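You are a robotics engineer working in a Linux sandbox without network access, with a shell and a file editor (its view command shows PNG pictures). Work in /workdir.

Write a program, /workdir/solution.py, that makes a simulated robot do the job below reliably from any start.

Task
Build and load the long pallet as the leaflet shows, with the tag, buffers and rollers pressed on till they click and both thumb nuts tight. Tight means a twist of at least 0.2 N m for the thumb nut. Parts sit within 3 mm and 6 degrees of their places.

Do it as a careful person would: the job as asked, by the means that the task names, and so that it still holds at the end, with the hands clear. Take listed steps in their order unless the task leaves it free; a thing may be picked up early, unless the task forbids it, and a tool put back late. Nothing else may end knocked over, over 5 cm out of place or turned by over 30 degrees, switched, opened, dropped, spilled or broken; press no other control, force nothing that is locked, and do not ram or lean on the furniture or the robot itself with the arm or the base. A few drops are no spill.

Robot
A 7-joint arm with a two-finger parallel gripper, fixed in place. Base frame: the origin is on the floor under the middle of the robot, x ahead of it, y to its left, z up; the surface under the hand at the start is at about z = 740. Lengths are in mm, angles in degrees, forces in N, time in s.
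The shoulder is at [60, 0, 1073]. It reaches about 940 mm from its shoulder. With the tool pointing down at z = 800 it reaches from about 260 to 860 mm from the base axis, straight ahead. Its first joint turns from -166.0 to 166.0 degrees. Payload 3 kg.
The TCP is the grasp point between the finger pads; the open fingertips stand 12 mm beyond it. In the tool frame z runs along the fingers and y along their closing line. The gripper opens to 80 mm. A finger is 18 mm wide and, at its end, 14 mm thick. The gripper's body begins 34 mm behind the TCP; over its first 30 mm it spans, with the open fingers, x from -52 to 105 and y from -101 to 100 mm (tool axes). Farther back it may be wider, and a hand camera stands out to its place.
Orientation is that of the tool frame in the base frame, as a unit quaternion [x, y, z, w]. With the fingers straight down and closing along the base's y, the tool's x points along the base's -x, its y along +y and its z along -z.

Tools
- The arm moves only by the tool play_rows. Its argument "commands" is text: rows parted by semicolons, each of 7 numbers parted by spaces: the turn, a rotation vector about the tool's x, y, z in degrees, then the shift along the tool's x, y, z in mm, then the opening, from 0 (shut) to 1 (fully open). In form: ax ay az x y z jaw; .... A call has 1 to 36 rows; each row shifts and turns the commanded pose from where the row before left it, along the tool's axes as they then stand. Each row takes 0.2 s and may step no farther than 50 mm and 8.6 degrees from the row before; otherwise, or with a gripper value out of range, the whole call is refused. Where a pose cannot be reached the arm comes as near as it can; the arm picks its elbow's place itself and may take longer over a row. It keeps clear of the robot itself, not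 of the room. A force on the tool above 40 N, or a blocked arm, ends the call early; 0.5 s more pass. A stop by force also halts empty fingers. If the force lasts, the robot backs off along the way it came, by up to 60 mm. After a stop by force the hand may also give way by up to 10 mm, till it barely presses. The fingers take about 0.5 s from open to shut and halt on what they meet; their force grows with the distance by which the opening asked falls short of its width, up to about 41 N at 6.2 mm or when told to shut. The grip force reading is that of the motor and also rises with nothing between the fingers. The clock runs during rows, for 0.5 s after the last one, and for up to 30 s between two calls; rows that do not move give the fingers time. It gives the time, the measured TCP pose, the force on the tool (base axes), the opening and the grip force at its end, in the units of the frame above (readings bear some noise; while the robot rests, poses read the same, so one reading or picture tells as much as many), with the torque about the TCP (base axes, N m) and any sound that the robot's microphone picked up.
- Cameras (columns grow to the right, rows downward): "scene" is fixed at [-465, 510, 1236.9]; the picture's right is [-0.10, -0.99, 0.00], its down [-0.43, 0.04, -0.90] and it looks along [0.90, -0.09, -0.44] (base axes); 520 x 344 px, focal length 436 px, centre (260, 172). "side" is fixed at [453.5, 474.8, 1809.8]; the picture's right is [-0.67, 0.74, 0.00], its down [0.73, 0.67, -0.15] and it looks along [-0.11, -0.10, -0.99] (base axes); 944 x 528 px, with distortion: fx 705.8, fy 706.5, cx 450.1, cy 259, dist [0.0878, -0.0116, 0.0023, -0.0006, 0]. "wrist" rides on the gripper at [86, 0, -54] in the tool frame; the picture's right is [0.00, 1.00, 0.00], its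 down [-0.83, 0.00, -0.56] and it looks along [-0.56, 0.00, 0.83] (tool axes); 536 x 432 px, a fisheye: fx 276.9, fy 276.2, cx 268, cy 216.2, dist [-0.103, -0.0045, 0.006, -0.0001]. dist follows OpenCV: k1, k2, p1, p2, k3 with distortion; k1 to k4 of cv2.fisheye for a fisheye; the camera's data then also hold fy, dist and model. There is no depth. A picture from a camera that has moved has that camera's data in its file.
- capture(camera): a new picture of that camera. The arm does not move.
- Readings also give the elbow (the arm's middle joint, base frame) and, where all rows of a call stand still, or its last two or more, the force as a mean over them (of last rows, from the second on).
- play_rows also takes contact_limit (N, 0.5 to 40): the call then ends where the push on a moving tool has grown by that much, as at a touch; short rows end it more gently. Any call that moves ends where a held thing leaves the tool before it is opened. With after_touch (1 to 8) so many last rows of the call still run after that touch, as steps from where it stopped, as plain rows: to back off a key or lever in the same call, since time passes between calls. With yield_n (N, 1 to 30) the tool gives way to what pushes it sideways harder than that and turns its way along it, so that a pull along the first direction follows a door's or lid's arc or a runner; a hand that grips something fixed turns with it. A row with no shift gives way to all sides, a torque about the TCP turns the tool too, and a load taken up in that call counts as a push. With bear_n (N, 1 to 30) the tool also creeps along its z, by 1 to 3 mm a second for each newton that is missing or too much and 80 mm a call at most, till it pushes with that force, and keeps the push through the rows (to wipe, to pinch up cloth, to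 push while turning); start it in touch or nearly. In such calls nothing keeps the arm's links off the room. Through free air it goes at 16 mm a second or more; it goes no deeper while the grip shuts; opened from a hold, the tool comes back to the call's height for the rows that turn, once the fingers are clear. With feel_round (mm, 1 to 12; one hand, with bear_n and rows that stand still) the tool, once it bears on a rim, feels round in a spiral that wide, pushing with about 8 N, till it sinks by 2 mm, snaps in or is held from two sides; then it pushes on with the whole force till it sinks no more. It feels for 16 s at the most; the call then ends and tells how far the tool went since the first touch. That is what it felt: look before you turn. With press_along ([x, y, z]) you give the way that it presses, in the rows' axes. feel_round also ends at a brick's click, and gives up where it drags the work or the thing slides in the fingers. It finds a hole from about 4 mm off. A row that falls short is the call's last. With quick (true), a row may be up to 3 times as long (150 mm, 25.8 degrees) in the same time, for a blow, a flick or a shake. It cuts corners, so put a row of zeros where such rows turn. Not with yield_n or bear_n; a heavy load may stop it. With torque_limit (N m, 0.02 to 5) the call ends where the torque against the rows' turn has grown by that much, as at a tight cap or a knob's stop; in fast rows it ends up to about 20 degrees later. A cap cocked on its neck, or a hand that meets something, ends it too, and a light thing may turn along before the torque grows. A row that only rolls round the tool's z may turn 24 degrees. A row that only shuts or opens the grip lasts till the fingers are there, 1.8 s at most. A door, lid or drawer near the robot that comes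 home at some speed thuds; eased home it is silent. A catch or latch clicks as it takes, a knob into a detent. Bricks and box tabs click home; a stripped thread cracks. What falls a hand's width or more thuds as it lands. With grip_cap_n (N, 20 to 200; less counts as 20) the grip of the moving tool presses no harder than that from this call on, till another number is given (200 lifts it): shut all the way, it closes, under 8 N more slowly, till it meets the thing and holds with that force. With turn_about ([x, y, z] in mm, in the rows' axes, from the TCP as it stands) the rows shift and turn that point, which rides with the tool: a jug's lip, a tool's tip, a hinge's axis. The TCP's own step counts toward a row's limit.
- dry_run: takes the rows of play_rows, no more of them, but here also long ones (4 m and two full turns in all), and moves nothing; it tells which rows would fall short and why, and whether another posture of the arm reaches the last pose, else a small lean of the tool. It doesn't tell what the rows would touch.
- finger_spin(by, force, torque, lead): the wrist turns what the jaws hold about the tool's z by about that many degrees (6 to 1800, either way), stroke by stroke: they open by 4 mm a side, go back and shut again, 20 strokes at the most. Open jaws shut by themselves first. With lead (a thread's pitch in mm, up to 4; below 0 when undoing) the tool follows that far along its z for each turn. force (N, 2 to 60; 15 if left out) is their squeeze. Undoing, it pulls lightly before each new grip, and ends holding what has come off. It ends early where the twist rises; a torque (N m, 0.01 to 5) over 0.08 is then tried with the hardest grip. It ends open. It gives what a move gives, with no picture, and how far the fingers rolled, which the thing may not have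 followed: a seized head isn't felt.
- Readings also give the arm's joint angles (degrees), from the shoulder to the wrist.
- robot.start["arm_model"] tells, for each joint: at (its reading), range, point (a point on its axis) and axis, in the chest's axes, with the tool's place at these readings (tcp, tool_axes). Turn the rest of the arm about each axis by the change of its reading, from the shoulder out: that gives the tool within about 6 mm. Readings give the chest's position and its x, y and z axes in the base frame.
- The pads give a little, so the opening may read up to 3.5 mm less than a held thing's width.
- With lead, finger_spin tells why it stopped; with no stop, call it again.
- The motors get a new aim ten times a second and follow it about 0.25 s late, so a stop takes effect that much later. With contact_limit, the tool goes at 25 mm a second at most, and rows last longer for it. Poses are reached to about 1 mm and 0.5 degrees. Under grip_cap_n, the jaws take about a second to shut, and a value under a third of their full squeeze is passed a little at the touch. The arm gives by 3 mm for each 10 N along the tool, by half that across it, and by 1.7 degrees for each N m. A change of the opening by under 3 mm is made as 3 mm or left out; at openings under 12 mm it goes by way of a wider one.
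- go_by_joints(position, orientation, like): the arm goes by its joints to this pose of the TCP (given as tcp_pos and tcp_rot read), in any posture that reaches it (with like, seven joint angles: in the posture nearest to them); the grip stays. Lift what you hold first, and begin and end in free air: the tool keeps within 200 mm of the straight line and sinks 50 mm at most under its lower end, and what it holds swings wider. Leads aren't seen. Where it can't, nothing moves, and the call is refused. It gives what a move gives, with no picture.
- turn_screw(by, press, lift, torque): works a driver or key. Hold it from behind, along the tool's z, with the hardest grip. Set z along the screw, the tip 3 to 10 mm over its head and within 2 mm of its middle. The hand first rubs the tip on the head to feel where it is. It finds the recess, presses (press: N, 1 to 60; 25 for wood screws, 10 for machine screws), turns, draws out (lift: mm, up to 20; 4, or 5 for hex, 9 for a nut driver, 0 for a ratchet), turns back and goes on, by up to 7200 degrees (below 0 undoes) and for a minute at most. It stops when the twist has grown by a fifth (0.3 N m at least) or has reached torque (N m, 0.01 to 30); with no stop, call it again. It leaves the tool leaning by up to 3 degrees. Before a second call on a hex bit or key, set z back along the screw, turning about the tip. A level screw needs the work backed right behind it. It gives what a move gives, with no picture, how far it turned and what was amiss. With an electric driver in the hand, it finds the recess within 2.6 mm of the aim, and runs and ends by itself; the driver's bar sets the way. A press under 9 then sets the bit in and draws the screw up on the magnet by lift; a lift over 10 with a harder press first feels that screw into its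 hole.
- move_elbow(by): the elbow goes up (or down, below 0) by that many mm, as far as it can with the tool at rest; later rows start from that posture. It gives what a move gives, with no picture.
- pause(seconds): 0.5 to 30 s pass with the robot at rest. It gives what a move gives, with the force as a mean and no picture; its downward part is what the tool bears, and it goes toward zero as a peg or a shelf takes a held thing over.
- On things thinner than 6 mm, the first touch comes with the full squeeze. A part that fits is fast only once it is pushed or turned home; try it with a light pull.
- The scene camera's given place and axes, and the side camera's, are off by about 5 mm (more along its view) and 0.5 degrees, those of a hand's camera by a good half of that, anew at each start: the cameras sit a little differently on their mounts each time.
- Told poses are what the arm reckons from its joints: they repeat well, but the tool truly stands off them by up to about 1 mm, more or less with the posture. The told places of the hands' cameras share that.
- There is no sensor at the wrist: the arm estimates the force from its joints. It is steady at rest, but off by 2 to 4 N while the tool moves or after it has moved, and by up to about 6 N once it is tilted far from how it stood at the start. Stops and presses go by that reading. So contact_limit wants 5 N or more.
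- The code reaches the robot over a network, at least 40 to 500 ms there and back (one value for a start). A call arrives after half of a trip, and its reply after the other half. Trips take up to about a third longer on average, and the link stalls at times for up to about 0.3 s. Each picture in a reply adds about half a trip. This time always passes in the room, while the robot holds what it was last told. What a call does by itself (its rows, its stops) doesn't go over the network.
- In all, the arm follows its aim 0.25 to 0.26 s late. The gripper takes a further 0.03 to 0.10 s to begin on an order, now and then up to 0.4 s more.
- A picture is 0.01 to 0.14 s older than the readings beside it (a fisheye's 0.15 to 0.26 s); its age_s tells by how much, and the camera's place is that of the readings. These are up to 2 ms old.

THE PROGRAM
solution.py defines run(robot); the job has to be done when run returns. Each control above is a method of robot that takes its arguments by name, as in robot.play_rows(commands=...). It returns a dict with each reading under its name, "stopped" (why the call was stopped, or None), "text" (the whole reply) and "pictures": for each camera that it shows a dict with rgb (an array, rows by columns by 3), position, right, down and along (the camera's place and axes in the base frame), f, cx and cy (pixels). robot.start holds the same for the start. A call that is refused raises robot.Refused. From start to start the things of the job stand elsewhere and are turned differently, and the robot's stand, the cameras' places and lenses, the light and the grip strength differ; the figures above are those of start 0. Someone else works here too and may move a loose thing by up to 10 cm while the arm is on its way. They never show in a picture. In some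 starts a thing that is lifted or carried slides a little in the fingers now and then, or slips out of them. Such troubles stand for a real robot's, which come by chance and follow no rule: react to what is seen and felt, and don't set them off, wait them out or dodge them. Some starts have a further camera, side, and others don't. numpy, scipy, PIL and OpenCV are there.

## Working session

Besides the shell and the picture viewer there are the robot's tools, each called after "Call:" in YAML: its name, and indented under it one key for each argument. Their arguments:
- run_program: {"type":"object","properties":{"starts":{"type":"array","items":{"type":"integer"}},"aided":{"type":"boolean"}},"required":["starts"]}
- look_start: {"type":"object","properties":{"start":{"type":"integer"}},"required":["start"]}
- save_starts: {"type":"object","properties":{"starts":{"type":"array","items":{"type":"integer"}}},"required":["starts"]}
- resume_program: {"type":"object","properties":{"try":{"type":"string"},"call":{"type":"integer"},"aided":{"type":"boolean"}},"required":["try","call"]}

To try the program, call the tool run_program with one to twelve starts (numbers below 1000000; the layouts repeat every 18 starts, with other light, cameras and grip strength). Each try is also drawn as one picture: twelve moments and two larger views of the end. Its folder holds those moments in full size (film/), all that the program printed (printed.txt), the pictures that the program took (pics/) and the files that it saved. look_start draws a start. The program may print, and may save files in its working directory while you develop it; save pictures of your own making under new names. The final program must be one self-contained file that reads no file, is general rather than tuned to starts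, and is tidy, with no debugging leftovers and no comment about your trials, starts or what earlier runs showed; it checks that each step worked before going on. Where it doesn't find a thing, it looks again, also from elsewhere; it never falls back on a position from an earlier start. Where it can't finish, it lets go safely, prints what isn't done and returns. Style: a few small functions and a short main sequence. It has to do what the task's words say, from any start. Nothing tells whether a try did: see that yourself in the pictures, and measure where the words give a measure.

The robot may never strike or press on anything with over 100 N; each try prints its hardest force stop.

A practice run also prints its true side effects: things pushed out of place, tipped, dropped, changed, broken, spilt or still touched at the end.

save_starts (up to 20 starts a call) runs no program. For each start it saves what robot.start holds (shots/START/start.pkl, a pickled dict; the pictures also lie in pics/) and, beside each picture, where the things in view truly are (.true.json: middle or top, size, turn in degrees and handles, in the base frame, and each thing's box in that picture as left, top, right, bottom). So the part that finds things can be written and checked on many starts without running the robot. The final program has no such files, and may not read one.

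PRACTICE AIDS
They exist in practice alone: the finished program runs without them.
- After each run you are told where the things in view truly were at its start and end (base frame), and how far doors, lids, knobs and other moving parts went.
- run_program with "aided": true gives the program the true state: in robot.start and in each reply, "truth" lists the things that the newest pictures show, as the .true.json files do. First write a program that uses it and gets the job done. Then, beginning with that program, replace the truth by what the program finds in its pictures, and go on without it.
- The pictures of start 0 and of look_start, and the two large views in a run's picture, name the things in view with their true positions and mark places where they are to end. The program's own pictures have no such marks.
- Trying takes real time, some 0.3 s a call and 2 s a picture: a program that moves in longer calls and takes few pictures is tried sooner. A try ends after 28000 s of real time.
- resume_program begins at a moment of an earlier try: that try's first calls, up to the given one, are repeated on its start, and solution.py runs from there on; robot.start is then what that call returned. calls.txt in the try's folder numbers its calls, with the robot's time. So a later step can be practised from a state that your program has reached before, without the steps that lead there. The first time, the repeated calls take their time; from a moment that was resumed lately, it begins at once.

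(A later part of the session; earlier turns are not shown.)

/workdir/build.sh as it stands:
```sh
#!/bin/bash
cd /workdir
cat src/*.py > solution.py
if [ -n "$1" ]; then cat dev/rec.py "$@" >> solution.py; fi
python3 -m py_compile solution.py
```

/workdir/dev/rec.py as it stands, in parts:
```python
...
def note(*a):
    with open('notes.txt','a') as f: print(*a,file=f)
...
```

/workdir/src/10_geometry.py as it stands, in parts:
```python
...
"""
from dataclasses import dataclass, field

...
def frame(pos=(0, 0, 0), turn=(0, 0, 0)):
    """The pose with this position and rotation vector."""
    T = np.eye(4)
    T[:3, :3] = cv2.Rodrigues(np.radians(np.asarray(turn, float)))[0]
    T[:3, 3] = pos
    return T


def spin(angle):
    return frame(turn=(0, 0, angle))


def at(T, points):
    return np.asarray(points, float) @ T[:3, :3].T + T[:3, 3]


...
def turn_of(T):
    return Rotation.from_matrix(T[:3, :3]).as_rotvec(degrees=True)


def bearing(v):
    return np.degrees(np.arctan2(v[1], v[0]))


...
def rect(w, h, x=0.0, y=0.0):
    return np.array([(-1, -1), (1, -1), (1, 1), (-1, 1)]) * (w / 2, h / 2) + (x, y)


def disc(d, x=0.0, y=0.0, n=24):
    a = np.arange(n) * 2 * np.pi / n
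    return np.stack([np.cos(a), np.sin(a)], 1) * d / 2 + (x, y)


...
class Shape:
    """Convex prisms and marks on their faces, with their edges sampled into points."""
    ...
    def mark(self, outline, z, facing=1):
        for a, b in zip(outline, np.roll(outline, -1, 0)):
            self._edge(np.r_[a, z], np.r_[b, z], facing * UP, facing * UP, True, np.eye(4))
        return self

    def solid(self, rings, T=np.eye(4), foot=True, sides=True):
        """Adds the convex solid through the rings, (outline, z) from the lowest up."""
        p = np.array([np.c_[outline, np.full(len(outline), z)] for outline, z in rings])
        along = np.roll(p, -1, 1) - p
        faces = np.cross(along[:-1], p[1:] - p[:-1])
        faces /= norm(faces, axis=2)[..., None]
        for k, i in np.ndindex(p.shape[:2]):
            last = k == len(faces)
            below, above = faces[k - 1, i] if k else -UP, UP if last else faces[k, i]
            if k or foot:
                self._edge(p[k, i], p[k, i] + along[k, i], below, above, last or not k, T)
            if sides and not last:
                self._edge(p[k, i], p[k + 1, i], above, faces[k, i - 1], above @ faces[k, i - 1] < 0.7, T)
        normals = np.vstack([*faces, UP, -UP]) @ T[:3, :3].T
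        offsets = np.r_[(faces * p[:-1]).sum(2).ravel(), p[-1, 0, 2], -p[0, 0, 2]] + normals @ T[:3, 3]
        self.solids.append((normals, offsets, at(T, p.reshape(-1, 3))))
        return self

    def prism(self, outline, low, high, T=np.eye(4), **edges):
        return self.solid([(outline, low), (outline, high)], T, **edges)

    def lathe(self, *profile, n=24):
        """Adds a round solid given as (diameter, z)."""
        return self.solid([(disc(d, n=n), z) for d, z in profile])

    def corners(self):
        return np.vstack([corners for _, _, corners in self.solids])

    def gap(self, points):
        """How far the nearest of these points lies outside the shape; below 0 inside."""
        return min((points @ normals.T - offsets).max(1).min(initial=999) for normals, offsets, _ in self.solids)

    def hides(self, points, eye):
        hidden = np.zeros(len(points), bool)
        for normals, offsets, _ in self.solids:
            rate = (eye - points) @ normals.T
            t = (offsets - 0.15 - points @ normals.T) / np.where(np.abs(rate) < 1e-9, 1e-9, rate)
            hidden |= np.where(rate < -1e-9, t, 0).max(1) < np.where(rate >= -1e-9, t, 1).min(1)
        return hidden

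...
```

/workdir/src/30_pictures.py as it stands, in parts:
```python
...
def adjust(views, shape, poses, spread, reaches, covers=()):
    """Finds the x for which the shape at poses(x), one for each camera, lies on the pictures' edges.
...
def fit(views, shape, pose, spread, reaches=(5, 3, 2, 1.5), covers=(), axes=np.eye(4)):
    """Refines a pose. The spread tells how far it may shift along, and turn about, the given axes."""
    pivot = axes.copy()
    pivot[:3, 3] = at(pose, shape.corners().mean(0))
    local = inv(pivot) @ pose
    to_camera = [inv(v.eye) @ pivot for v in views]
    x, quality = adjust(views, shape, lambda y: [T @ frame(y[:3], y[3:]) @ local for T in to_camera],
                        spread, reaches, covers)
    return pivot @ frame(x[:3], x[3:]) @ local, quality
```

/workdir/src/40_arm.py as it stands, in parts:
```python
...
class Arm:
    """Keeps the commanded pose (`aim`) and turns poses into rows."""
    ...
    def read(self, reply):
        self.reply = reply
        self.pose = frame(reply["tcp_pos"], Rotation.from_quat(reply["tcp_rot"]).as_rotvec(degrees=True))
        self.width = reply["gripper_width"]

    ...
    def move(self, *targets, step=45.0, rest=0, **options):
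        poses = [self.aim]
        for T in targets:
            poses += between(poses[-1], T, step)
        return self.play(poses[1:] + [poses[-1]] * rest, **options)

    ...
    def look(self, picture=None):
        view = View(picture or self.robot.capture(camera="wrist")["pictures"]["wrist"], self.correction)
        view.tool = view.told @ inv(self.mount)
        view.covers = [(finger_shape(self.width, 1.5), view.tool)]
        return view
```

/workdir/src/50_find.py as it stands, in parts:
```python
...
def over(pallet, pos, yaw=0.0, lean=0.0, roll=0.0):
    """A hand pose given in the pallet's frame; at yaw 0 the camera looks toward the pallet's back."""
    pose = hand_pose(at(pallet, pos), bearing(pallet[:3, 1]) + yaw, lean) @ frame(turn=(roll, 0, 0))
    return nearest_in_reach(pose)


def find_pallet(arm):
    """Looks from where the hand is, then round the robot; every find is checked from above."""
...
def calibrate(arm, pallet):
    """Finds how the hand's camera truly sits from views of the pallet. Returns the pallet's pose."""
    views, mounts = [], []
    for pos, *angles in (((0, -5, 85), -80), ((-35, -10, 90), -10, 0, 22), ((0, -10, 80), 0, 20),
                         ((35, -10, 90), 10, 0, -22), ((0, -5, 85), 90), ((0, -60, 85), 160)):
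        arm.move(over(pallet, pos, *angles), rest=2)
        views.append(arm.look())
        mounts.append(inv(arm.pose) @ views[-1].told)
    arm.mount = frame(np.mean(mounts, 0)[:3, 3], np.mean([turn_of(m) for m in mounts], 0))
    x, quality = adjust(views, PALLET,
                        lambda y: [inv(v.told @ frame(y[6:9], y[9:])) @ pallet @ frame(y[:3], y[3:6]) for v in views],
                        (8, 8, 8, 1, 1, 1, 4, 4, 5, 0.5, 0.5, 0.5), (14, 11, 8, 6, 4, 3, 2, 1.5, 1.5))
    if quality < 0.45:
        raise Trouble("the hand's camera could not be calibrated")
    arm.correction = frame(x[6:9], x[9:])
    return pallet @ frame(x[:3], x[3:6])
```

```bash
cd /workdir && cat > src/20_shapes.py <<'E'


# ---------------------------------------------------------------- the kit

def pallet_shape():
    """The plate, with the origin in the middle of its top and y toward its back."""
    s = Shape(3).prism(rect(260, 132), -12, 0, foot=False, sides=False)
    s.mark(disc(21, -94), 0).mark(rect(30, 12, 40, -58), 0).prism(rect(25.2, 11.2, -40, -60), 0, 9)
    for j in (-1, 1):
        s.mark(disc(8.5, -62, 29 * j, 16), 0).prism(disc(7.8, 62, 29 * j, 16), 0, 24.3, foot=False)
        for i in (-1, 1):
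            s.prism(disc(6.6, 114 * i, 50 * j, 16), 0, 18, foot=False)
            s.prism(disc(13.7, 114 * i, 50 * j, 16), 0, 1.8, foot=False, sides=False)
            s.prism(disc(3.8, 122 * i, 10 * j, 12), 0, 13, foot=False)
    return s


def tag_shape():
    return Shape(1.5).lathe((20, 0), (20, 19), (18, 20)).mark(disc(13.4), 20).mark(disc(11.4), 20)


def buffer_shape():
    return Shape().prism(rect(16, 36), 0, 18).bore(5.5, 18, 0, 10).bore(5.5, 18, 0, -10)


def roller_shape():
    return Shape(1.5).lathe((22, 0), (22, 14)).bore(8, 14)


def flag_shape():
    arc = [(9.5 * np.cos(a), 30 + 9.5 * np.sin(a)) for a in np.linspace(0, np.pi, 13)]
    return Shape(1.5).prism(np.array([(-9.5, 0), (9.5, 0), *arc]), -2.5, 2.5, frame(turn=(90, 0, 0)))


def dowel_shape():
    return Shape(1.5).lathe((6.2, 0), (8, 0.9), (8, 33.1), (6.2, 34), n=16)


def block_shape():
    s = Shape(3).prism(rect(150, 38), 0, 11).bore(8.6, 11, 62).bore(8.6, 11, -62)
    for i in (-1, 1):
        s.prism(rect(95, 2.8, 0, 17.1 * i), 11, 16, foot=False, sides=False)
        s.prism(rect(2.8, 31.4, 46.1 * i), 11, 16, sides=False)
    return s


def nut_shape():
    return Shape(1.5).lathe((16, 0), (16, 6)).lathe((26, 6), (26, 16)).bore(8.4, 16)


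def strip_shape():
    s = Shape().prism(rect(88, 30), 0, 16)
    for x in (np.arange(12) - 5.5) * 7.2:
        s.mark(disc(3.9, x, 9.5, 6), 16).mark(disc(3.9, x, -9.5, 6), 16)
    return s


def finger_shape(width, grow=0.0):
    """Both fingers in the tool frame, at this opening."""
    s = Shape(4)
    for side in (frame(turn=(0, -90, 0)), spin(180) @ frame(turn=(0, -90, 0))):
        tip = np.array([(-7.0, 0), (FINGERTIP, 0), (FINGERTIP, 14.3), (-7, 14.3)])
        shank = np.array([(-36.0, 12), (-23, 12), (-7, 5), (-7, 14.3), (-23, 26), (-36, 26)])
        for outline in (tip, shank):
            s.prism(outline + (0, width / 2), -9 - grow, 9 + grow, side)
    return s


def hand_shape():
    """The gripper's body, its camera and the flange, in the tool frame."""
    s = Shape(6).prism(rect(41, 202), -100, -34).prism(disc(88), -260, -100).prism(disc(56, -43, -43), -138, -103)
    camera = np.array([(30.0, -94), (86, -86), (105, -64), (95, -46), (30, -84)])
    return s.prism(rect(22, 34, -41), -82, -40).prism(camera, -17, 17, frame(turn=(90, 0, 0)))


@dataclass(eq=False)
class Kind:
    """A kind of part. Its frame has the origin in the middle of its foot, and z up as it is fitted."""
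    name: str
    shape: Shape
    tint: tuple  # redness, blueness and brightness against the board's colour
    seats: list  # its places on the pallet
    mouth: float  # the height of its foot over the pallet at which it begins to go on or in
    tip: float  # how far the fingertips keep above its foot
    rests: tuple = ()  # turns that lay it on its other sides
    is_round: bool = False
    flips: bool = False  # both ends are alike
    clicks: bool = False
    stand: Shape = None  # the holder that it comes in

    def turns(self):
        """The turns that leave it looking the same."""
        spins = [spin(a) for a in range(0, 360, 15 if self.is_round else 180)]
        flip = frame((0, 0, self.shape.size()[2]), (0, 180, 0))
        return spins + [flip @ S for S in spins if self.flips]


FINGERTIP = 11.7
PALLET, HAND = pallet_shape(), hand_shape()
BOARD_SIZE, BOARD_MIDDLE = (700, 270), (0, -35)  # the kit board under the pallet, in the pallet's frame
BOARD_TOP, TABLE_TOP = -18.0, -26.0
BOARD_TINT, TABLE_TINT = (0, 0, -0.1), (-0.25, 0.24, -0.5)
LEAFLET_SIZE, LEAFLET_LEAN = (420, 297), 25
NUT_DOWN, THREAD_PITCH, NUT_TWIST = 11.0, 1.25, 0.3

SIDE, END, OVER = (0, 90, 0), (90, 0, 0), (0, 180, 0)
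TAG = Kind("tag", tag_shape(), (0.11, -0.64, -0.25), [(-94, 0, -7)], 0, 9, (SIDE, OVER), is_round=True, clicks=True)
BUFFER = Kind("buffer", buffer_shape(), (0.72, 0.1, -0.85), [(-122, 0, 0), (122, 0, 0)], 13, 5.5, (SIDE, END),
              flips=True, clicks=True)
ROLLER = Kind("roller", roller_shape(), (-0.03, 0.06, 0.1), [(x, y, 2) for y in (50, -50) for x in (-114, 114)], 18, 3,
              (SIDE,), is_round=True, flips=True, clicks=True)
FLAG = Kind("flag", flag_shape(), (-0.08, 0.2, -0.7), [(-40, -60, 0)], 9, 14, (END, SIDE),
            stand=Shape().prism(rect(26, 12), 0, 9))
DOWEL = Kind("dowel", dowel_shape(), (-0.04, 0.12, -0.45), [(-62, 29, -10), (-62, -29, -10)], 0, 18, (SIDE,),
             is_round=True, flips=True, stand=Shape().lathe((18, 0), (18, 15)))
BLOCK = Kind("nest block", block_shape(), (-0.08, 0.22, -0.9), [(0, 29, 0), (0, -29, 0)], 24.3, 2.5)
NUT = Kind("thumb nut", nut_shape(), (0.13, -0.38, -0.4), [(62, 29, 20), (62, -29, 20)], 24.3, 7.5,
           (SIDE, OVER, (0, 50, 0)), is_round=True)
BLUE = Kind("blue strip", strip_shape(), (-0.33, 0.45, -0.7), [(0, 29, 11)], 16, 7.5)
ORANGE = Kind("orange strip", strip_shape(), (0.38, -0.19, -0.55), [(0, -29, 11)], 16, 7.5)
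STEPS = (TAG, BUFFER, ROLLER, FLAG, DOWEL, BLOCK, NUT, BLUE, ORANGE)
E
python3 - <<'E'
s=open('/workdir/src/10_geometry.py').read()
s=s.replace('''    def solid(self, rings''','''    def bore(self, d, height, x=0.0, y=0.0):
        return self.mark(disc(d, x, y, 16), height).mark(disc(d, x, y, 16), 0, -1)

    def solid(self, rings''')
a=s.index('    def gap(');b=s.index('    def hides(')
s=s[:a]+'''    def size(self):
        return np.ptp(self.corners(), axis=0)

    def middle(self):
        return self.corners().min(0) + self.size() / 2

    def plus(self, other):
        both = Shape(self.step)
        both.solids, both.edges = self.solids + other.solids, np.vstack([self.edges, other.edges])
        return both

'''+s[b:]
s=s.replace("from dataclasses import dataclass, field","from dataclasses import dataclass")
open('/workdir/src/10_geometry.py','w').write(s)
s=open('/workdir/src/30_pictures.py').read()
s=s.replace("pivot[:3, 3] = at(pose, shape.corners().mean(0))","pivot[:3, 3] = at(pose, shape.middle())")
open('/workdir/src/30_pictures.py','w').write(s)
s=open('/workdir/src/50_find.py').read()
s=s.replace('''    x, quality = adjust(views, PALLET,
''','''    pallet = frame(pallet[:3, 3], (0, 0, bearing(pallet[:3, 0])))
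    x, quality = adjust(views, PALLET,
''').replace("(8, 8, 8, 1, 1, 1, 4, 4, 5, 0.5, 0.5, 0.5)","(8, 8, 8, 1e-3, 1e-3, 1, 4, 4, 5, 0.5, 0.5, 0.5)")
open('/workdir/src/50_find.py','w').write(s)
E
cat > dev/exp9.py <<'E'
import time
@recorded
def run(robot):
    t0=time.time()
    arm=Arm(robot)
    pallet=find_pallet(arm)
    pallet=calibrate(arm,pallet)
    note(pallet[:3,3],turn_of(pallet),arm.correction[:3,3],turn_of(arm.correction))
    for x in (370,230,60,-110,-280):
        arm.move(over(pallet,(x,-85,170)),rest=1);arm.look()
    note('wall',t0,time.time()-t0)
E
./build.sh dev/exp9.py
```

```text
(no output)
```

Call:
run_program:
  starts: [19,20,21,22,23,24,27,28,31,32]

```text
start 19: the program ran to its end; ended at 43 s after 25 calls; force stops 0; side effects: none; picture: runs/011_start19/film.png
truly, at the start (base frame, mm): dowel pin middle [536.0, 331.0, 765.0], turned -45.0 degrees; nest block middle [315.0, 725.0, 756.0], turned -44.0 degrees; terminal strip middle [97.0, 605.0, 756.0], turned 18.0 degrees; dowel pin middle [575.0, 292.0, 765.0], turned -45.0 degrees; nest block middle [264.0, 674.0, 756.0], turned -47.0 degrees; terminal strip middle [188.0, 487.0, 752.0], turned -26.0 degrees; sensor flag middle [573.0, 198.0, 768.0], turned -45.0 degrees; corner roller middle [587.0, 369.0, 755.0], turned -31.0 degrees; corner roller middle [667.0, 400.0, 755.0], turned -7.0 degrees; corner roller middle [353.0, 390.0, 755.0], turned 134.0 degrees; corner roller middle [619.0, 336.0, 755.0], turned -45.0 degrees; end buffer middle [530.0, 273.0, 757.0], turned 36.0 degrees; thumb nut middle [708.0, 361.0, 756.0], turned -87.0 degrees; end buffer middle [460.0, 318.0, 757.0], turned 141.0 degrees; thumb nut middle [678.0, 198.0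, 748.0], turned 118.0 degrees; data tag middle [621.0, 246.0, 758.0], turned -45.0 degrees
truly, at the end (base frame, mm): dowel pin middle [536.0, 331.0, 765.0], turned -45.0 degrees; nest block middle [315.0, 725.0, 756.0], turned -44.0 degrees; terminal strip middle [97.0, 605.0, 756.0], turned 18.0 degrees; dowel pin middle [575.0, 292.0, 765.0], turned -45.0 degrees; nest block middle [264.0, 674.0, 756.0], turned -47.0 degrees; terminal strip middle [188.0, 487.0, 752.0], turned -26.0 degrees; sensor flag middle [573.0, 198.0, 768.0], turned -45.0 degrees; corner roller middle [587.0, 369.0, 755.0], turned -31.0 degrees; corner roller middle [667.0, 400.0, 755.0], turned -7.0 degrees; corner roller middle [353.0, 390.0, 755.0], turned 134.0 degrees; corner roller middle [619.0, 336.0, 755.0], turned -45.0 degrees; end buffer middle [530.0, 273.0, 757.0], turned 36.0 degrees; thumb nut middle [708.0, 361.0, 756.0], turned -87.0 degrees; end buffer middle [460.0, 318.0, 757.0], turned 141.0 degrees; thumb nut middle [678.0, 198.0, 748.0], turned 118.0 degrees; data tag middle [621.0, 246.0, 758.0], turned -45.0 degrees

start 20: the program ran to its end; ended at 42 s after 25 calls; force stops 0; side effects: none; picture: runs/011_start20/film.png
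truly, at the start (base frame, mm): dowel pin middle [465.0, 402.0, 765.0], turned -45.0 degrees; nest block middle [244.0, 795.0, 756.0], turned -44.0 degrees; terminal strip middle [179.0, 661.0, 756.0], turned -31.0 degrees; dowel pin middle [504.0, 363.0, 765.0], turned -45.0 degrees; nest block middle [193.0, 745.0, 756.0], turned -47.0 degrees; terminal strip middle [53.0, 634.0, 754.0], turned 32.0 degrees; sensor flag middle [502.0, 269.0, 768.0], turned -45.0 degrees; corner roller middle [448.0, 367.0, 755.0], turned -117.0 degrees; corner roller middle [590.0, 449.0, 755.0], turned -45.0 degrees; corner roller middle [446.0, 634.0, 755.0], turned -40.0 degrees; corner roller middle [554.0, 431.0, 755.0], turned -25.0 degrees; end buffer middle [499.0, 452.0, 757.0], turned -165.0 degrees; thumb nut middle [651.0, 432.0, 756.0], turned 122.0 degrees; end buffer middle [414.0, 322.0, 757.0], turned 76.0 degrees; thumb nut middle [638.0, 295.0, 748.0], turned 53.0 degrees; data tag middle [550.0, 317.0, 758.0], turned -45.0 degrees
truly, at the end (base frame, mm): dowel pin middle [465.0, 402.0, 765.0], turned -45.0 degrees; nest block middle [244.0, 795.0, 756.0], turned -44.0 degrees; terminal strip middle [179.0, 661.0, 756.0], turned -31.0 degrees; dowel pin middle [504.0, 363.0, 765.0], turned -45.0 degrees; nest block middle [193.0, 745.0, 756.0], turned -47.0 degrees; terminal strip middle [53.0, 634.0, 754.0], turned 32.0 degrees; sensor flag middle [502.0, 269.0, 768.0], turned -45.0 degrees; corner roller middle [448.0, 367.0, 755.0], turned -117.0 degrees; corner roller middle [590.0, 449.0, 755.0], turned -45.0 degrees; corner roller middle [446.0, 634.0, 755.0], turned -40.0 degrees; corner roller middle [554.0, 431.0, 755.0], turned -25.0 degrees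; end buffer middle [499.0, 452.0, 757.0], turned -165.0 degrees; thumb nut middle [651.0, 432.0, 756.0], turned 122.0 degrees; end buffer middle [414.0, 322.0, 757.0], turned 76.0 degrees; thumb nut middle [638.0, 295.0, 748.0], turned 53.0 degrees; data tag middle [550.0, 317.0, 758.0], turned -45.0 degrees

start 21: the program ran to its end; ended at 42 s after 25 calls; force stops 0; side effects: none; picture: runs/011_start21/film.png
truly, at the start (base frame, mm): nest block middle [209.0, 760.0, 756.0], turned -44.0 degrees; terminal strip middle [110.0, 661.0, 756.0], turned -48.0 degrees; nest block middle [158.0, 709.0, 756.0], turned -47.0 degrees; terminal strip middle [-1.0, 641.0, 756.0], turned 122.0 degrees; sensor flag middle [467.0, 233.0, 768.0], turned -45.0 degrees; corner roller middle [434.0, 410.0, 755.0], turned 22.0 degrees; corner roller middle [572.0, 431.0, 755.0], turned 161.0 degrees; corner roller middle [353.0, 346.0, 755.0], turned -51.0 degrees; corner roller middle [521.0, 441.0, 755.0], turned -141.0 degrees; end buffer middle [532.0, 482.0, 757.0], turned -127.0 degrees; thumb nut middle [631.0, 365.0, 756.0], turned 141.0 degrees; end buffer middle [383.0, 310.0, 757.0], turned 10.0 degrees; thumb nut middle [537.0, 165.0, 748.0], turned -134.0 degrees; data tag middle [515.0, 281.0, 758.0], turned -45.0 degrees; long pallet plate middle [339.0, 537.0, 769.0], turned -45.0 degrees; pallet kit board middle [315.0, 513.0, 751.0], turned -45.0 degrees
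truly, at the end (base frame, mm): dowel pin middle [430.0, 366.0, 765.0], turned -45.0 degrees; nest block middle [209.0, 760.0, 756.0], turned -44.0 degrees; terminal strip middle [110.0, 661.0, 756.0], turned -48.0 degrees; dowel pin middle [469.0, 327.0, 765.0], turned -45.0 degrees; nest block middle [158.0, 709.0, 756.0], turned -47.0 degrees; terminal strip middle [-1.0, 641.0, 756.0], turned 122.0 degrees; sensor flag middle [467.0, 233.0, 768.0], turned -45.0 degrees; corner roller middle [434.0, 410.0, 755.0], turned 22.0 degrees; corner roller middle [572.0, 431.0, 755.0], turned 161.0 degrees; corner roller middle [353.0, 346.0, 755.0], turned -51.0 degrees; corner roller middle [521.0, 441.0, 755.0], turned -141.0 degrees; end buffer middle [532.0, 482.0, 757.0], turned -127.0 degrees; thumb nut middle [631.0, 365.0, 756.0], turned 141.0 degrees; end buffer middle [383.0, 310.0, 757.0], turned 10.0 degrees; thumb nut middle [537.0, 165.0, 748.0], turned -134.0 degrees; data tag middle [515.0, 281.0, 758.0], turned -45.0 degrees

start 22: the program ran to its end; ended at 40 s after 27 calls; force stops 0; side effects: none; picture: runs/011_start22/film.png
truly, at the start (base frame, mm): dowel pin middle [501.0, 437.0, 765.0], turned -45.0 degrees; nest block middle [279.0, 831.0, 756.0], turned -44.0 degrees; terminal strip middle [180.0, 732.0, 756.0], turned -48.0 degrees; dowel pin middle [540.0, 398.0, 765.0], turned -45.0 degrees; nest block middle [228.0, 780.0, 756.0], turned -47.0 degrees; terminal strip middle [181.0, 591.0, 755.0], turned 89.0 degrees; sensor flag middle [537.0, 304.0, 768.0], turned -45.0 degrees; corner roller middle [582.0, 500.0, 755.0], turned -43.0 degrees; corner roller middle [422.0, 400.0, 755.0], turned -112.0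 degrees; corner roller middle [344.0, 468.0, 755.0], turned 123.0 degrees; corner roller middle [545.0, 453.0, 755.0], turned -102.0 degrees; end buffer middle [587.0, 564.0, 757.0], turned 41.0 degrees; thumb nut middle [694.0, 402.0, 756.0], turned -31.0 degrees; end buffer middle [470.0, 326.0, 757.0], turned 149.0 degrees; thumb nut middle [511.0, 248.0, 753.0], turned 137.0 degrees; data tag middle [585.0, 352.0, 758.0], turned -45.0 degrees
truly, at the end (base frame, mm): dowel pin middle [501.0, 437.0, 765.0], turned -45.0 degrees; nest block middle [279.0, 831.0, 756.0], turned -44.0 degrees; terminal strip middle [180.0, 732.0, 756.0], turned -48.0 degrees; dowel pin middle [540.0, 398.0, 765.0], turned -45.0 degrees; nest block middle [228.0, 780.0, 756.0], turned -47.0 degrees; terminal strip middle [181.0, 591.0, 755.0], turned 89.0 degrees; sensor flag middle [537.0, 304.0, 768.0], turned -45.0 degrees; corner roller middle [582.0, 500.0, 755.0], turned -43.0 degrees; corner roller middle [422.0, 400.0, 755.0], turned -112.0 degrees; corner roller middle [344.0, 468.0, 755.0], turned 123.0 degrees; corner roller middle [545.0, 453.0, 755.0], turned -102.0 degrees; end buffer middle [587.0, 564.0, 757.0], turned 41.0 degrees; thumb nut middle [694.0, 402.0, 756.0], turned -31.0 degrees; end buffer middle [470.0, 326.0, 757.0], turned 149.0 degrees; thumb nut middle [511.0, 248.0, 753.0], turned 137.0 degrees; data tag middle [585.0, 352.0, 758.0], turned -45.0 degrees

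start 23: the program ran to its end; ended at 49 s after 29 calls; force stops 0; side effects: none; picture: runs/011_start23/film.png
truly, at the start (base frame, mm): dowel pin middle [571.0, 366.0, 765.0], turned -45.0 degrees; nest block middle [367.0, 777.0, 756.0], turned -47.0 degrees; terminal strip middle [252.0, 559.0, 756.0], turned -54.0 degrees; dowel pin middle [610.0, 327.0, 765.0], turned -45.0 degrees; nest block middle [339.0, 729.0, 756.0], turned -45.0 degrees; terminal strip middle [127.0, 641.0, 755.0], turned -82.0 degrees; sensor flag middle [608.0, 233.0, 768.0], turned -45.0 degrees; corner roller middle [408.0, 397.0, 755.0], turned 45.0 degrees; corner roller middle [697.0, 414.0, 755.0], turned -45.0 degrees; corner roller middle [615.0, 410.0, 755.0], turned -45.0 degrees; corner roller middle [538.0, 327.0, 755.0], turned -25.0 degrees; end buffer middle [490.0, 317.0, 757.0], turned 51.0 degrees; thumb nut middle [566.0, 213.0, 756.0], turned -147.0 degrees; end buffer middle [562.0, 279.0, 757.0], turned -45.0 degrees; thumb nut middle [690.0, 190.0, 748.0], turned -32.0 degrees; data tag middle [656.0, 281.0, 758.0], turned -45.0 degrees
truly, at the end (base frame, mm): dowel pin middle [571.0, 366.0, 765.0], turned -45.0 degrees; nest block middle [367.0, 777.0, 756.0], turned -47.0 degrees; terminal strip middle [252.0, 559.0, 756.0], turned -54.0 degrees; dowel pin middle [610.0, 327.0, 765.0], turned -45.0 degrees; nest block middle [339.0, 729.0, 756.0], turned -45.0 degrees; terminal strip middle [127.0, 641.0, 755.0], turned -82.0 degrees; sensor flag middle [608.0, 233.0, 768.0], turned -45.0 degrees; corner roller middle [408.0, 397.0, 755.0], turned 45.0 degrees; corner roller middle [697.0, 414.0, 755.0], turned -45.0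 degrees; corner roller middle [615.0, 410.0, 755.0], turned -45.0 degrees; corner roller middle [538.0, 327.0, 755.0], turned -25.0 degrees; end buffer middle [490.0, 317.0, 757.0], turned 51.0 degrees; thumb nut middle [566.0, 213.0, 756.0], turned -147.0 degrees; end buffer middle [562.0, 279.0, 757.0], turned -45.0 degrees; thumb nut middle [690.0, 190.0, 748.0], turned -32.0 degrees; data tag middle [656.0, 281.0, 758.0], turned -45.0 degrees

start 24: the program ran to its end; ended at 41 s after 29 calls; force stops 0; side effects: none; picture: runs/011_start24/film.png
truly, at the start (base frame, mm): dowel pin middle [465.0, 402.0, 765.0], turned -45.0 degrees; nest block middle [255.0, 794.0, 756.0], turned 135.0 degrees; terminal strip middle [169.0, 551.0, 756.0], turned -56.0 degrees; dowel pin middle [504.0, 363.0, 765.0], turned -45.0 degrees; nest block middle [193.0, 745.0, 756.0], turned -47.0 degrees; terminal strip middle [91.0, 627.0, 756.0], turned 0.0 degrees; sensor flag middle [502.0, 269.0, 768.0], turned -45.0 degrees; corner roller middle [491.0, 465.0, 755.0], turned -38.0 degrees; corner roller middle [588.0, 434.0, 755.0], turned -78.0 degrees; corner roller middle [532.0, 446.0, 755.0], turned 109.0 degrees; corner roller middle [344.0, 407.0, 755.0], turned 8.0 degrees; end buffer middle [437.0, 354.0, 757.0], turned 122.0 degrees; thumb nut middle [456.0, 238.0, 749.0], turned 10.0 degrees; end buffer middle [411.0, 310.0, 757.0], turned -142.0 degrees; thumb nut middle [627.0, 209.0, 748.0], turned -36.0 degrees; data tag middle [550.0, 317.0, 758.0], turned -45.0 degrees
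truly, at the end (base frame, mm): dowel pin middle [465.0, 402.0, 765.0], turned -45.0 degrees; nest block middle [255.0, 794.0, 756.0], turned 135.0 degrees; terminal strip middle [169.0, 551.0, 756.0], turned -56.0 degrees; dowel pin middle [504.0, 363.0, 765.0], turned -45.0 degrees; nest block middle [193.0, 745.0, 756.0], turned -47.0 degrees; terminal strip middle [91.0, 627.0, 756.0], turned 0.0 degrees; sensor flag middle [502.0, 269.0, 768.0], turned -45.0 degrees; corner roller middle [491.0, 465.0, 755.0], turned -38.0 degrees; corner roller middle [588.0, 434.0, 755.0], turned -78.0 degrees; corner roller middle [532.0, 446.0, 755.0], turned 109.0 degrees; corner roller middle [344.0, 407.0, 755.0], turned 8.0 degrees; end buffer middle [437.0, 354.0, 757.0], turned 122.0 degrees; thumb nut middle [456.0, 238.0, 749.0], turned 10.0 degrees; end buffer middle [411.0, 310.0, 757.0], turned -142.0 degrees; thumb nut middle [627.0, 209.0, 748.0], turned -36.0 degrees; data tag middle [550.0, 317.0, 758.0], turned -45.0 degrees

start 27: the program ran to its end; ended at 36 s after 25 calls; force stops 0; side effects: none; picture: runs/011_start27/film.png
truly, at the start (base frame, mm): dowel pin middle [607.0, 402.0, 765.0], turned -45.0 degrees; nest block middle [385.0, 795.0, 756.0], turned -43.0 degrees; terminal strip middle [211.0, 690.0, 756.0], turned -134.0 degrees; dowel pin middle [646.0, 363.0, 765.0], turned -45.0 degrees; nest block middle [330.0, 689.0, 756.0], turned -140.0 degrees; terminal strip middle [288.0, 543.0, 754.0], turned 49.0 degrees; sensor flag middle [643.0, 269.0, 768.0], turned -45.0 degrees; corner roller middle [707.0, 516.0, 755.0], turned 118.0 degrees; corner roller middle [674.0, 487.0, 755.0], turned -82.0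 degrees; corner roller middle [605.0, 349.0, 755.0], turned 142.0 degrees; corner roller middle [665.0, 396.0, 755.0], turned 95.0 degrees; end buffer middle [431.0, 441.0, 757.0], turned -26.0 degrees; thumb nut middle [754.0, 405.0, 756.0], turned 110.0 degrees; end buffer middle [530.0, 418.0, 757.0], turned 98.0 degrees; thumb nut middle [712.0, 200.0, 748.0], turned -87.0 degrees; data tag middle [692.0, 317.0, 758.0], turned -45.0 degrees
truly, at the end (base frame, mm): dowel pin middle [607.0, 402.0, 765.0], turned -45.0 degrees; nest block middle [385.0, 795.0, 756.0], turned -43.0 degrees; terminal strip middle [211.0, 690.0, 756.0], turned -134.0 degrees; dowel pin middle [646.0, 363.0, 765.0], turned -45.0 degrees; nest block middle [330.0, 689.0, 756.0], turned -140.0 degrees; terminal strip middle [288.0, 543.0, 754.0], turned 49.0 degrees; sensor flag middle [643.0, 269.0, 768.0], turned -45.0 degrees; corner roller middle [707.0, 516.0, 755.0], turned 118.0 degrees; corner roller middle [674.0, 487.0, 755.0], turned -82.0 degrees; corner roller middle [605.0, 349.0, 755.0], turned 142.0 degrees; corner roller middle [665.0, 396.0, 755.0], turned 95.0 degrees; end buffer middle [431.0, 441.0, 757.0], turned -26.0 degrees; thumb nut middle [754.0, 405.0, 756.0], turned 110.0 degrees; end buffer middle [530.0, 418.0, 757.0], turned 98.0 degrees; thumb nut middle [712.0, 200.0, 748.0], turned -87.0 degrees; data tag middle [692.0, 317.0, 758.0], turned -45.0 degrees

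start 28: the program ran to its end; ended at 36 s after 25 calls; force stops 0; side effects: none; picture: runs/011_start28/film.png
truly, at the start (base frame, mm): dowel pin middle [501.0, 437.0, 765.0], turned -45.0 degrees; nest block middle [279.0, 831.0, 756.0], turned -44.0 degrees; terminal strip middle [86.0, 763.0, 756.0], turned 162.0 degrees; dowel pin middle [540.0, 398.0, 765.0], turned -45.0 degrees; nest block middle [228.0, 780.0, 756.0], turned -47.0 degrees; terminal strip middle [177.0, 629.0, 756.0], turned 160.0 degrees; sensor flag middle [537.0, 304.0, 768.0], turned -45.0 degrees; corner roller middle [403.0, 399.0, 755.0], turned 108.0 degrees; corner roller middle [626.0, 484.0, 755.0], turned -45.0 degrees; corner roller middle [564.0, 421.0, 755.0], turned 143.0 degrees; corner roller middle [596.0, 551.0, 755.0], turned 101.0 degrees; end buffer middle [351.0, 472.0, 757.0], turned -159.0 degrees; thumb nut middle [657.0, 456.0, 756.0], turned -48.0 degrees; end buffer middle [468.0, 413.0, 757.0], turned -49.0 degrees; thumb nut middle [635.0, 253.0, 748.0], turned -37.0 degrees; data tag middle [585.0, 352.0, 758.0], turned -45.0 degrees
truly, at the end (base frame, mm): dowel pin middle [501.0, 437.0, 765.0], turned -45.0 degrees; nest block middle [279.0, 831.0, 756.0], turned -44.0 degrees; terminal strip middle [86.0, 763.0, 756.0], turned 162.0 degrees; dowel pin middle [540.0, 398.0, 765.0], turned -45.0 degrees; nest block middle [228.0, 780.0, 756.0], turned -47.0 degrees; terminal strip middle [177.0, 629.0, 756.0], turned 160.0 degrees; sensor flag middle [537.0, 304.0, 768.0], turned -45.0 degrees; corner roller middle [403.0, 399.0, 755.0], turned 108.0 degrees; corner roller middle [626.0, 484.0, 755.0], turned -45.0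 degrees; corner roller middle [564.0, 421.0, 755.0], turned 143.0 degrees; corner roller middle [596.0, 551.0, 755.0], turned 101.0 degrees; end buffer middle [351.0, 472.0, 757.0], turned -159.0 degrees; thumb nut middle [657.0, 456.0, 756.0], turned -48.0 degrees; end buffer middle [468.0, 413.0, 757.0], turned -49.0 degrees; thumb nut middle [635.0, 253.0, 748.0], turned -37.0 degrees; data tag middle [585.0, 352.0, 758.0], turned -45.0 degrees

start 31: the program ran to its end; ended at 34 s after 25 calls; force stops 0; side effects: none; picture: runs/011_start31/film.png
truly, at the start (base frame, mm): dowel pin middle [571.0, 366.0, 765.0], turned -45.0 degrees; nest block middle [374.0, 764.0, 756.0], turned 138.0 degrees; terminal strip middle [251.0, 661.0, 756.0], turned -48.0 degrees; dowel pin middle [610.0, 327.0, 765.0], turned -45.0 degrees; nest block middle [328.0, 707.0, 756.0], turned -44.0 degrees; terminal strip middle [291.0, 460.0, 753.0], turned -29.0 degrees; sensor flag middle [608.0, 233.0, 768.0], turned -45.0 degrees; corner roller middle [697.0, 403.0, 755.0], turned -68.0 degrees; corner roller middle [564.0, 590.0, 755.0], turned -54.0 degrees; corner roller middle [592.0, 398.0, 755.0], turned 15.0 degrees; corner roller middle [654.0, 371.0, 755.0], turned -45.0 degrees; end buffer middle [499.0, 358.0, 757.0], turned -96.0 degrees; thumb nut middle [764.0, 351.0, 756.0], turned 101.0 degrees; end buffer middle [534.0, 310.0, 757.0], turned 169.0 degrees; thumb nut middle [566.0, 193.0, 753.0], turned -45.0 degrees; data tag middle [656.0, 281.0, 758.0], turned -45.0 degrees
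truly, at the end (base frame, mm): dowel pin middle [571.0, 366.0, 765.0], turned -45.0 degrees; nest block middle [374.0, 764.0, 756.0], turned 138.0 degrees; terminal strip middle [251.0, 661.0, 756.0], turned -48.0 degrees; dowel pin middle [610.0, 327.0, 765.0], turned -45.0 degrees; nest block middle [328.0, 707.0, 756.0], turned -44.0 degrees; terminal strip middle [291.0, 460.0, 753.0], turned -29.0 degrees; sensor flag middle [608.0, 233.0, 768.0], turned -45.0 degrees; corner roller middle [697.0, 403.0, 755.0], turned -68.0 degrees; corner roller middle [564.0, 590.0, 755.0], turned -54.0 degrees; corner roller middle [592.0, 398.0, 755.0], turned 15.0 degrees; corner roller middle [654.0, 371.0, 755.0], turned -45.0 degrees; end buffer middle [499.0, 358.0, 757.0], turned -96.0 degrees; thumb nut middle [764.0, 351.0, 756.0], turned 101.0 degrees; end buffer middle [534.0, 310.0, 757.0], turned 169.0 degrees; thumb nut middle [566.0, 193.0, 753.0], turned -45.0 degrees; data tag middle [656.0, 281.0, 758.0], turned -45.0 degrees

start 32: the program ran to its end; ended at 43 s after 29 calls; force stops 0; side effects: none; picture: runs/011_start32/film.png
truly, at the start (base frame, mm): dowel pin middle [571.0, 437.0, 765.0], turned -45.0 degrees; nest block middle [350.0, 831.0, 756.0], turned -44.0 degrees; terminal strip middle [136.0, 678.0, 748.0], turned -43.0 degrees; dowel pin middle [610.0, 398.0, 765.0], turned -45.0 degrees; nest block middle [299.0, 780.0, 756.0], turned -47.0 degrees; terminal strip middle [246.0, 624.0, 756.0], turned 180.0 degrees; sensor flag middle [608.0, 304.0, 768.0], turned -45.0 degrees; corner roller middle [496.0, 416.0, 755.0], turned 65.0 degrees; corner roller middle [663.0, 505.0, 755.0], turned -132.0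 degrees; corner roller middle [409.0, 465.0, 755.0], turned 92.0 degrees; corner roller middle [541.0, 325.0, 755.0], turned 102.0 degrees; end buffer middle [696.0, 475.0, 757.0], turned -61.0 degrees; thumb nut middle [773.0, 456.0, 756.0], turned -29.0 degrees; end buffer middle [581.0, 375.0, 757.0], turned 73.0 degrees; thumb nut middle [714.0, 368.0, 756.0], turned -42.0 degrees; data tag middle [656.0, 352.0, 758.0], turned -45.0 degrees
truly, at the end (base frame, mm): dowel pin middle [571.0, 437.0, 765.0], turned -45.0 degrees; nest block middle [350.0, 831.0, 756.0], turned -44.0 degrees; terminal strip middle [136.0, 678.0, 748.0], turned -43.0 degrees; dowel pin middle [610.0, 398.0, 765.0], turned -45.0 degrees; nest block middle [299.0, 780.0, 756.0], turned -47.0 degrees; terminal strip middle [246.0, 624.0, 756.0], turned 180.0 degrees; sensor flag middle [608.0, 304.0, 768.0], turned -45.0 degrees; corner roller middle [496.0, 416.0, 755.0], turned 65.0 degrees; corner roller middle [663.0, 505.0, 755.0], turned -132.0 degrees; corner roller middle [409.0, 465.0, 755.0], turned 92.0 degrees; corner roller middle [541.0, 325.0, 755.0], turned 102.0 degrees; end buffer middle [696.0, 475.0, 757.0], turned -61.0 degrees; thumb nut middle [773.0, 456.0, 756.0], turned -29.0 degrees; end buffer middle [581.0, 375.0, 757.0], turned 73.0 degrees; thumb nut middle [714.0, 368.0, 756.0], turned -42.0 degrees; data tag middle [656.0, 352.0, 758.0], turned -45.0 degrees
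```

```bash
cd /workdir; for d in runs/011*; do echo $d $(grep -v '#' $d/notes.txt | tr '\n' ' '); done
```

```text
runs/011_start19 [445.17 501.73 766.11] [ -0. -0. -44.87] [-0.64 1.84 -1.03] [-0.25 0.22 0.05] wall 1798231643.7747402 54.00750923156738
runs/011_start20 [375.79 572.23 766.45] [ -0. -0. -44.97] [ 0.69 -0.33 -2.72] [ 0.07 -0.04 -0.17] wall 1798231666.9783924 55.80590796470642
runs/011_start21 [339.05 537.35 765.94] [ 0. 0. -44.94] [ 0.77 -1.87 -1.68] [-0.19 -0.14 0.08] wall 1798231666.2334287 55.0078706741333
runs/011_start22 [411.3 607.88 765.8 ] [ -0. -0. -44.77] [-1.72 1.04 -0.85] [ 0.13 0.39 -0.23] wall 1798231665.26975 58.3761727809906
runs/011_start23 [479.88 537.6 764.94] [ 0. 0. -45.11] [-3.29 0.06 1.91] [-0.31 0.12 -0.07] wall 1798231669.7134678 65.10969996452332
runs/011_start24 [375.11 572.43 766.2 ] [ -0. 0. -44.91] [0.03 1.02 1.88] [-0.28 0.14 -0.17] wall 1798231643.1937695 60.515745878219604
runs/011_start27 [515.25 573.03 765.55] [ -0. 0. -44.87] [0.21 0.67 3.69] [-0.17 -0.2 0.08] wall 1798231690.9265046 51.620540618896484
runs/011_start28 [409.92 608.38 766.49] [ 0. 0. -44.79] [-0.77 -0.05 -1.59] [-0.09 0.2 -0.33] wall 1798231642.9763627 49.23952054977417
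runs/011_start31 [480.75 537.53 765.58] [ 0. 0. -45.26] [0.98 1.11 1.08] [-0.15 0.14 0.07] wall 1798231692.320533 49.81328368186951
runs/011_start32 [480.98 607.74 765.49] [ -0. 0. -45.2] [-3.45 0.2 1.72] [0.1 0.06 0.11] wall 1798231643.0902674 62.54891777038574
```

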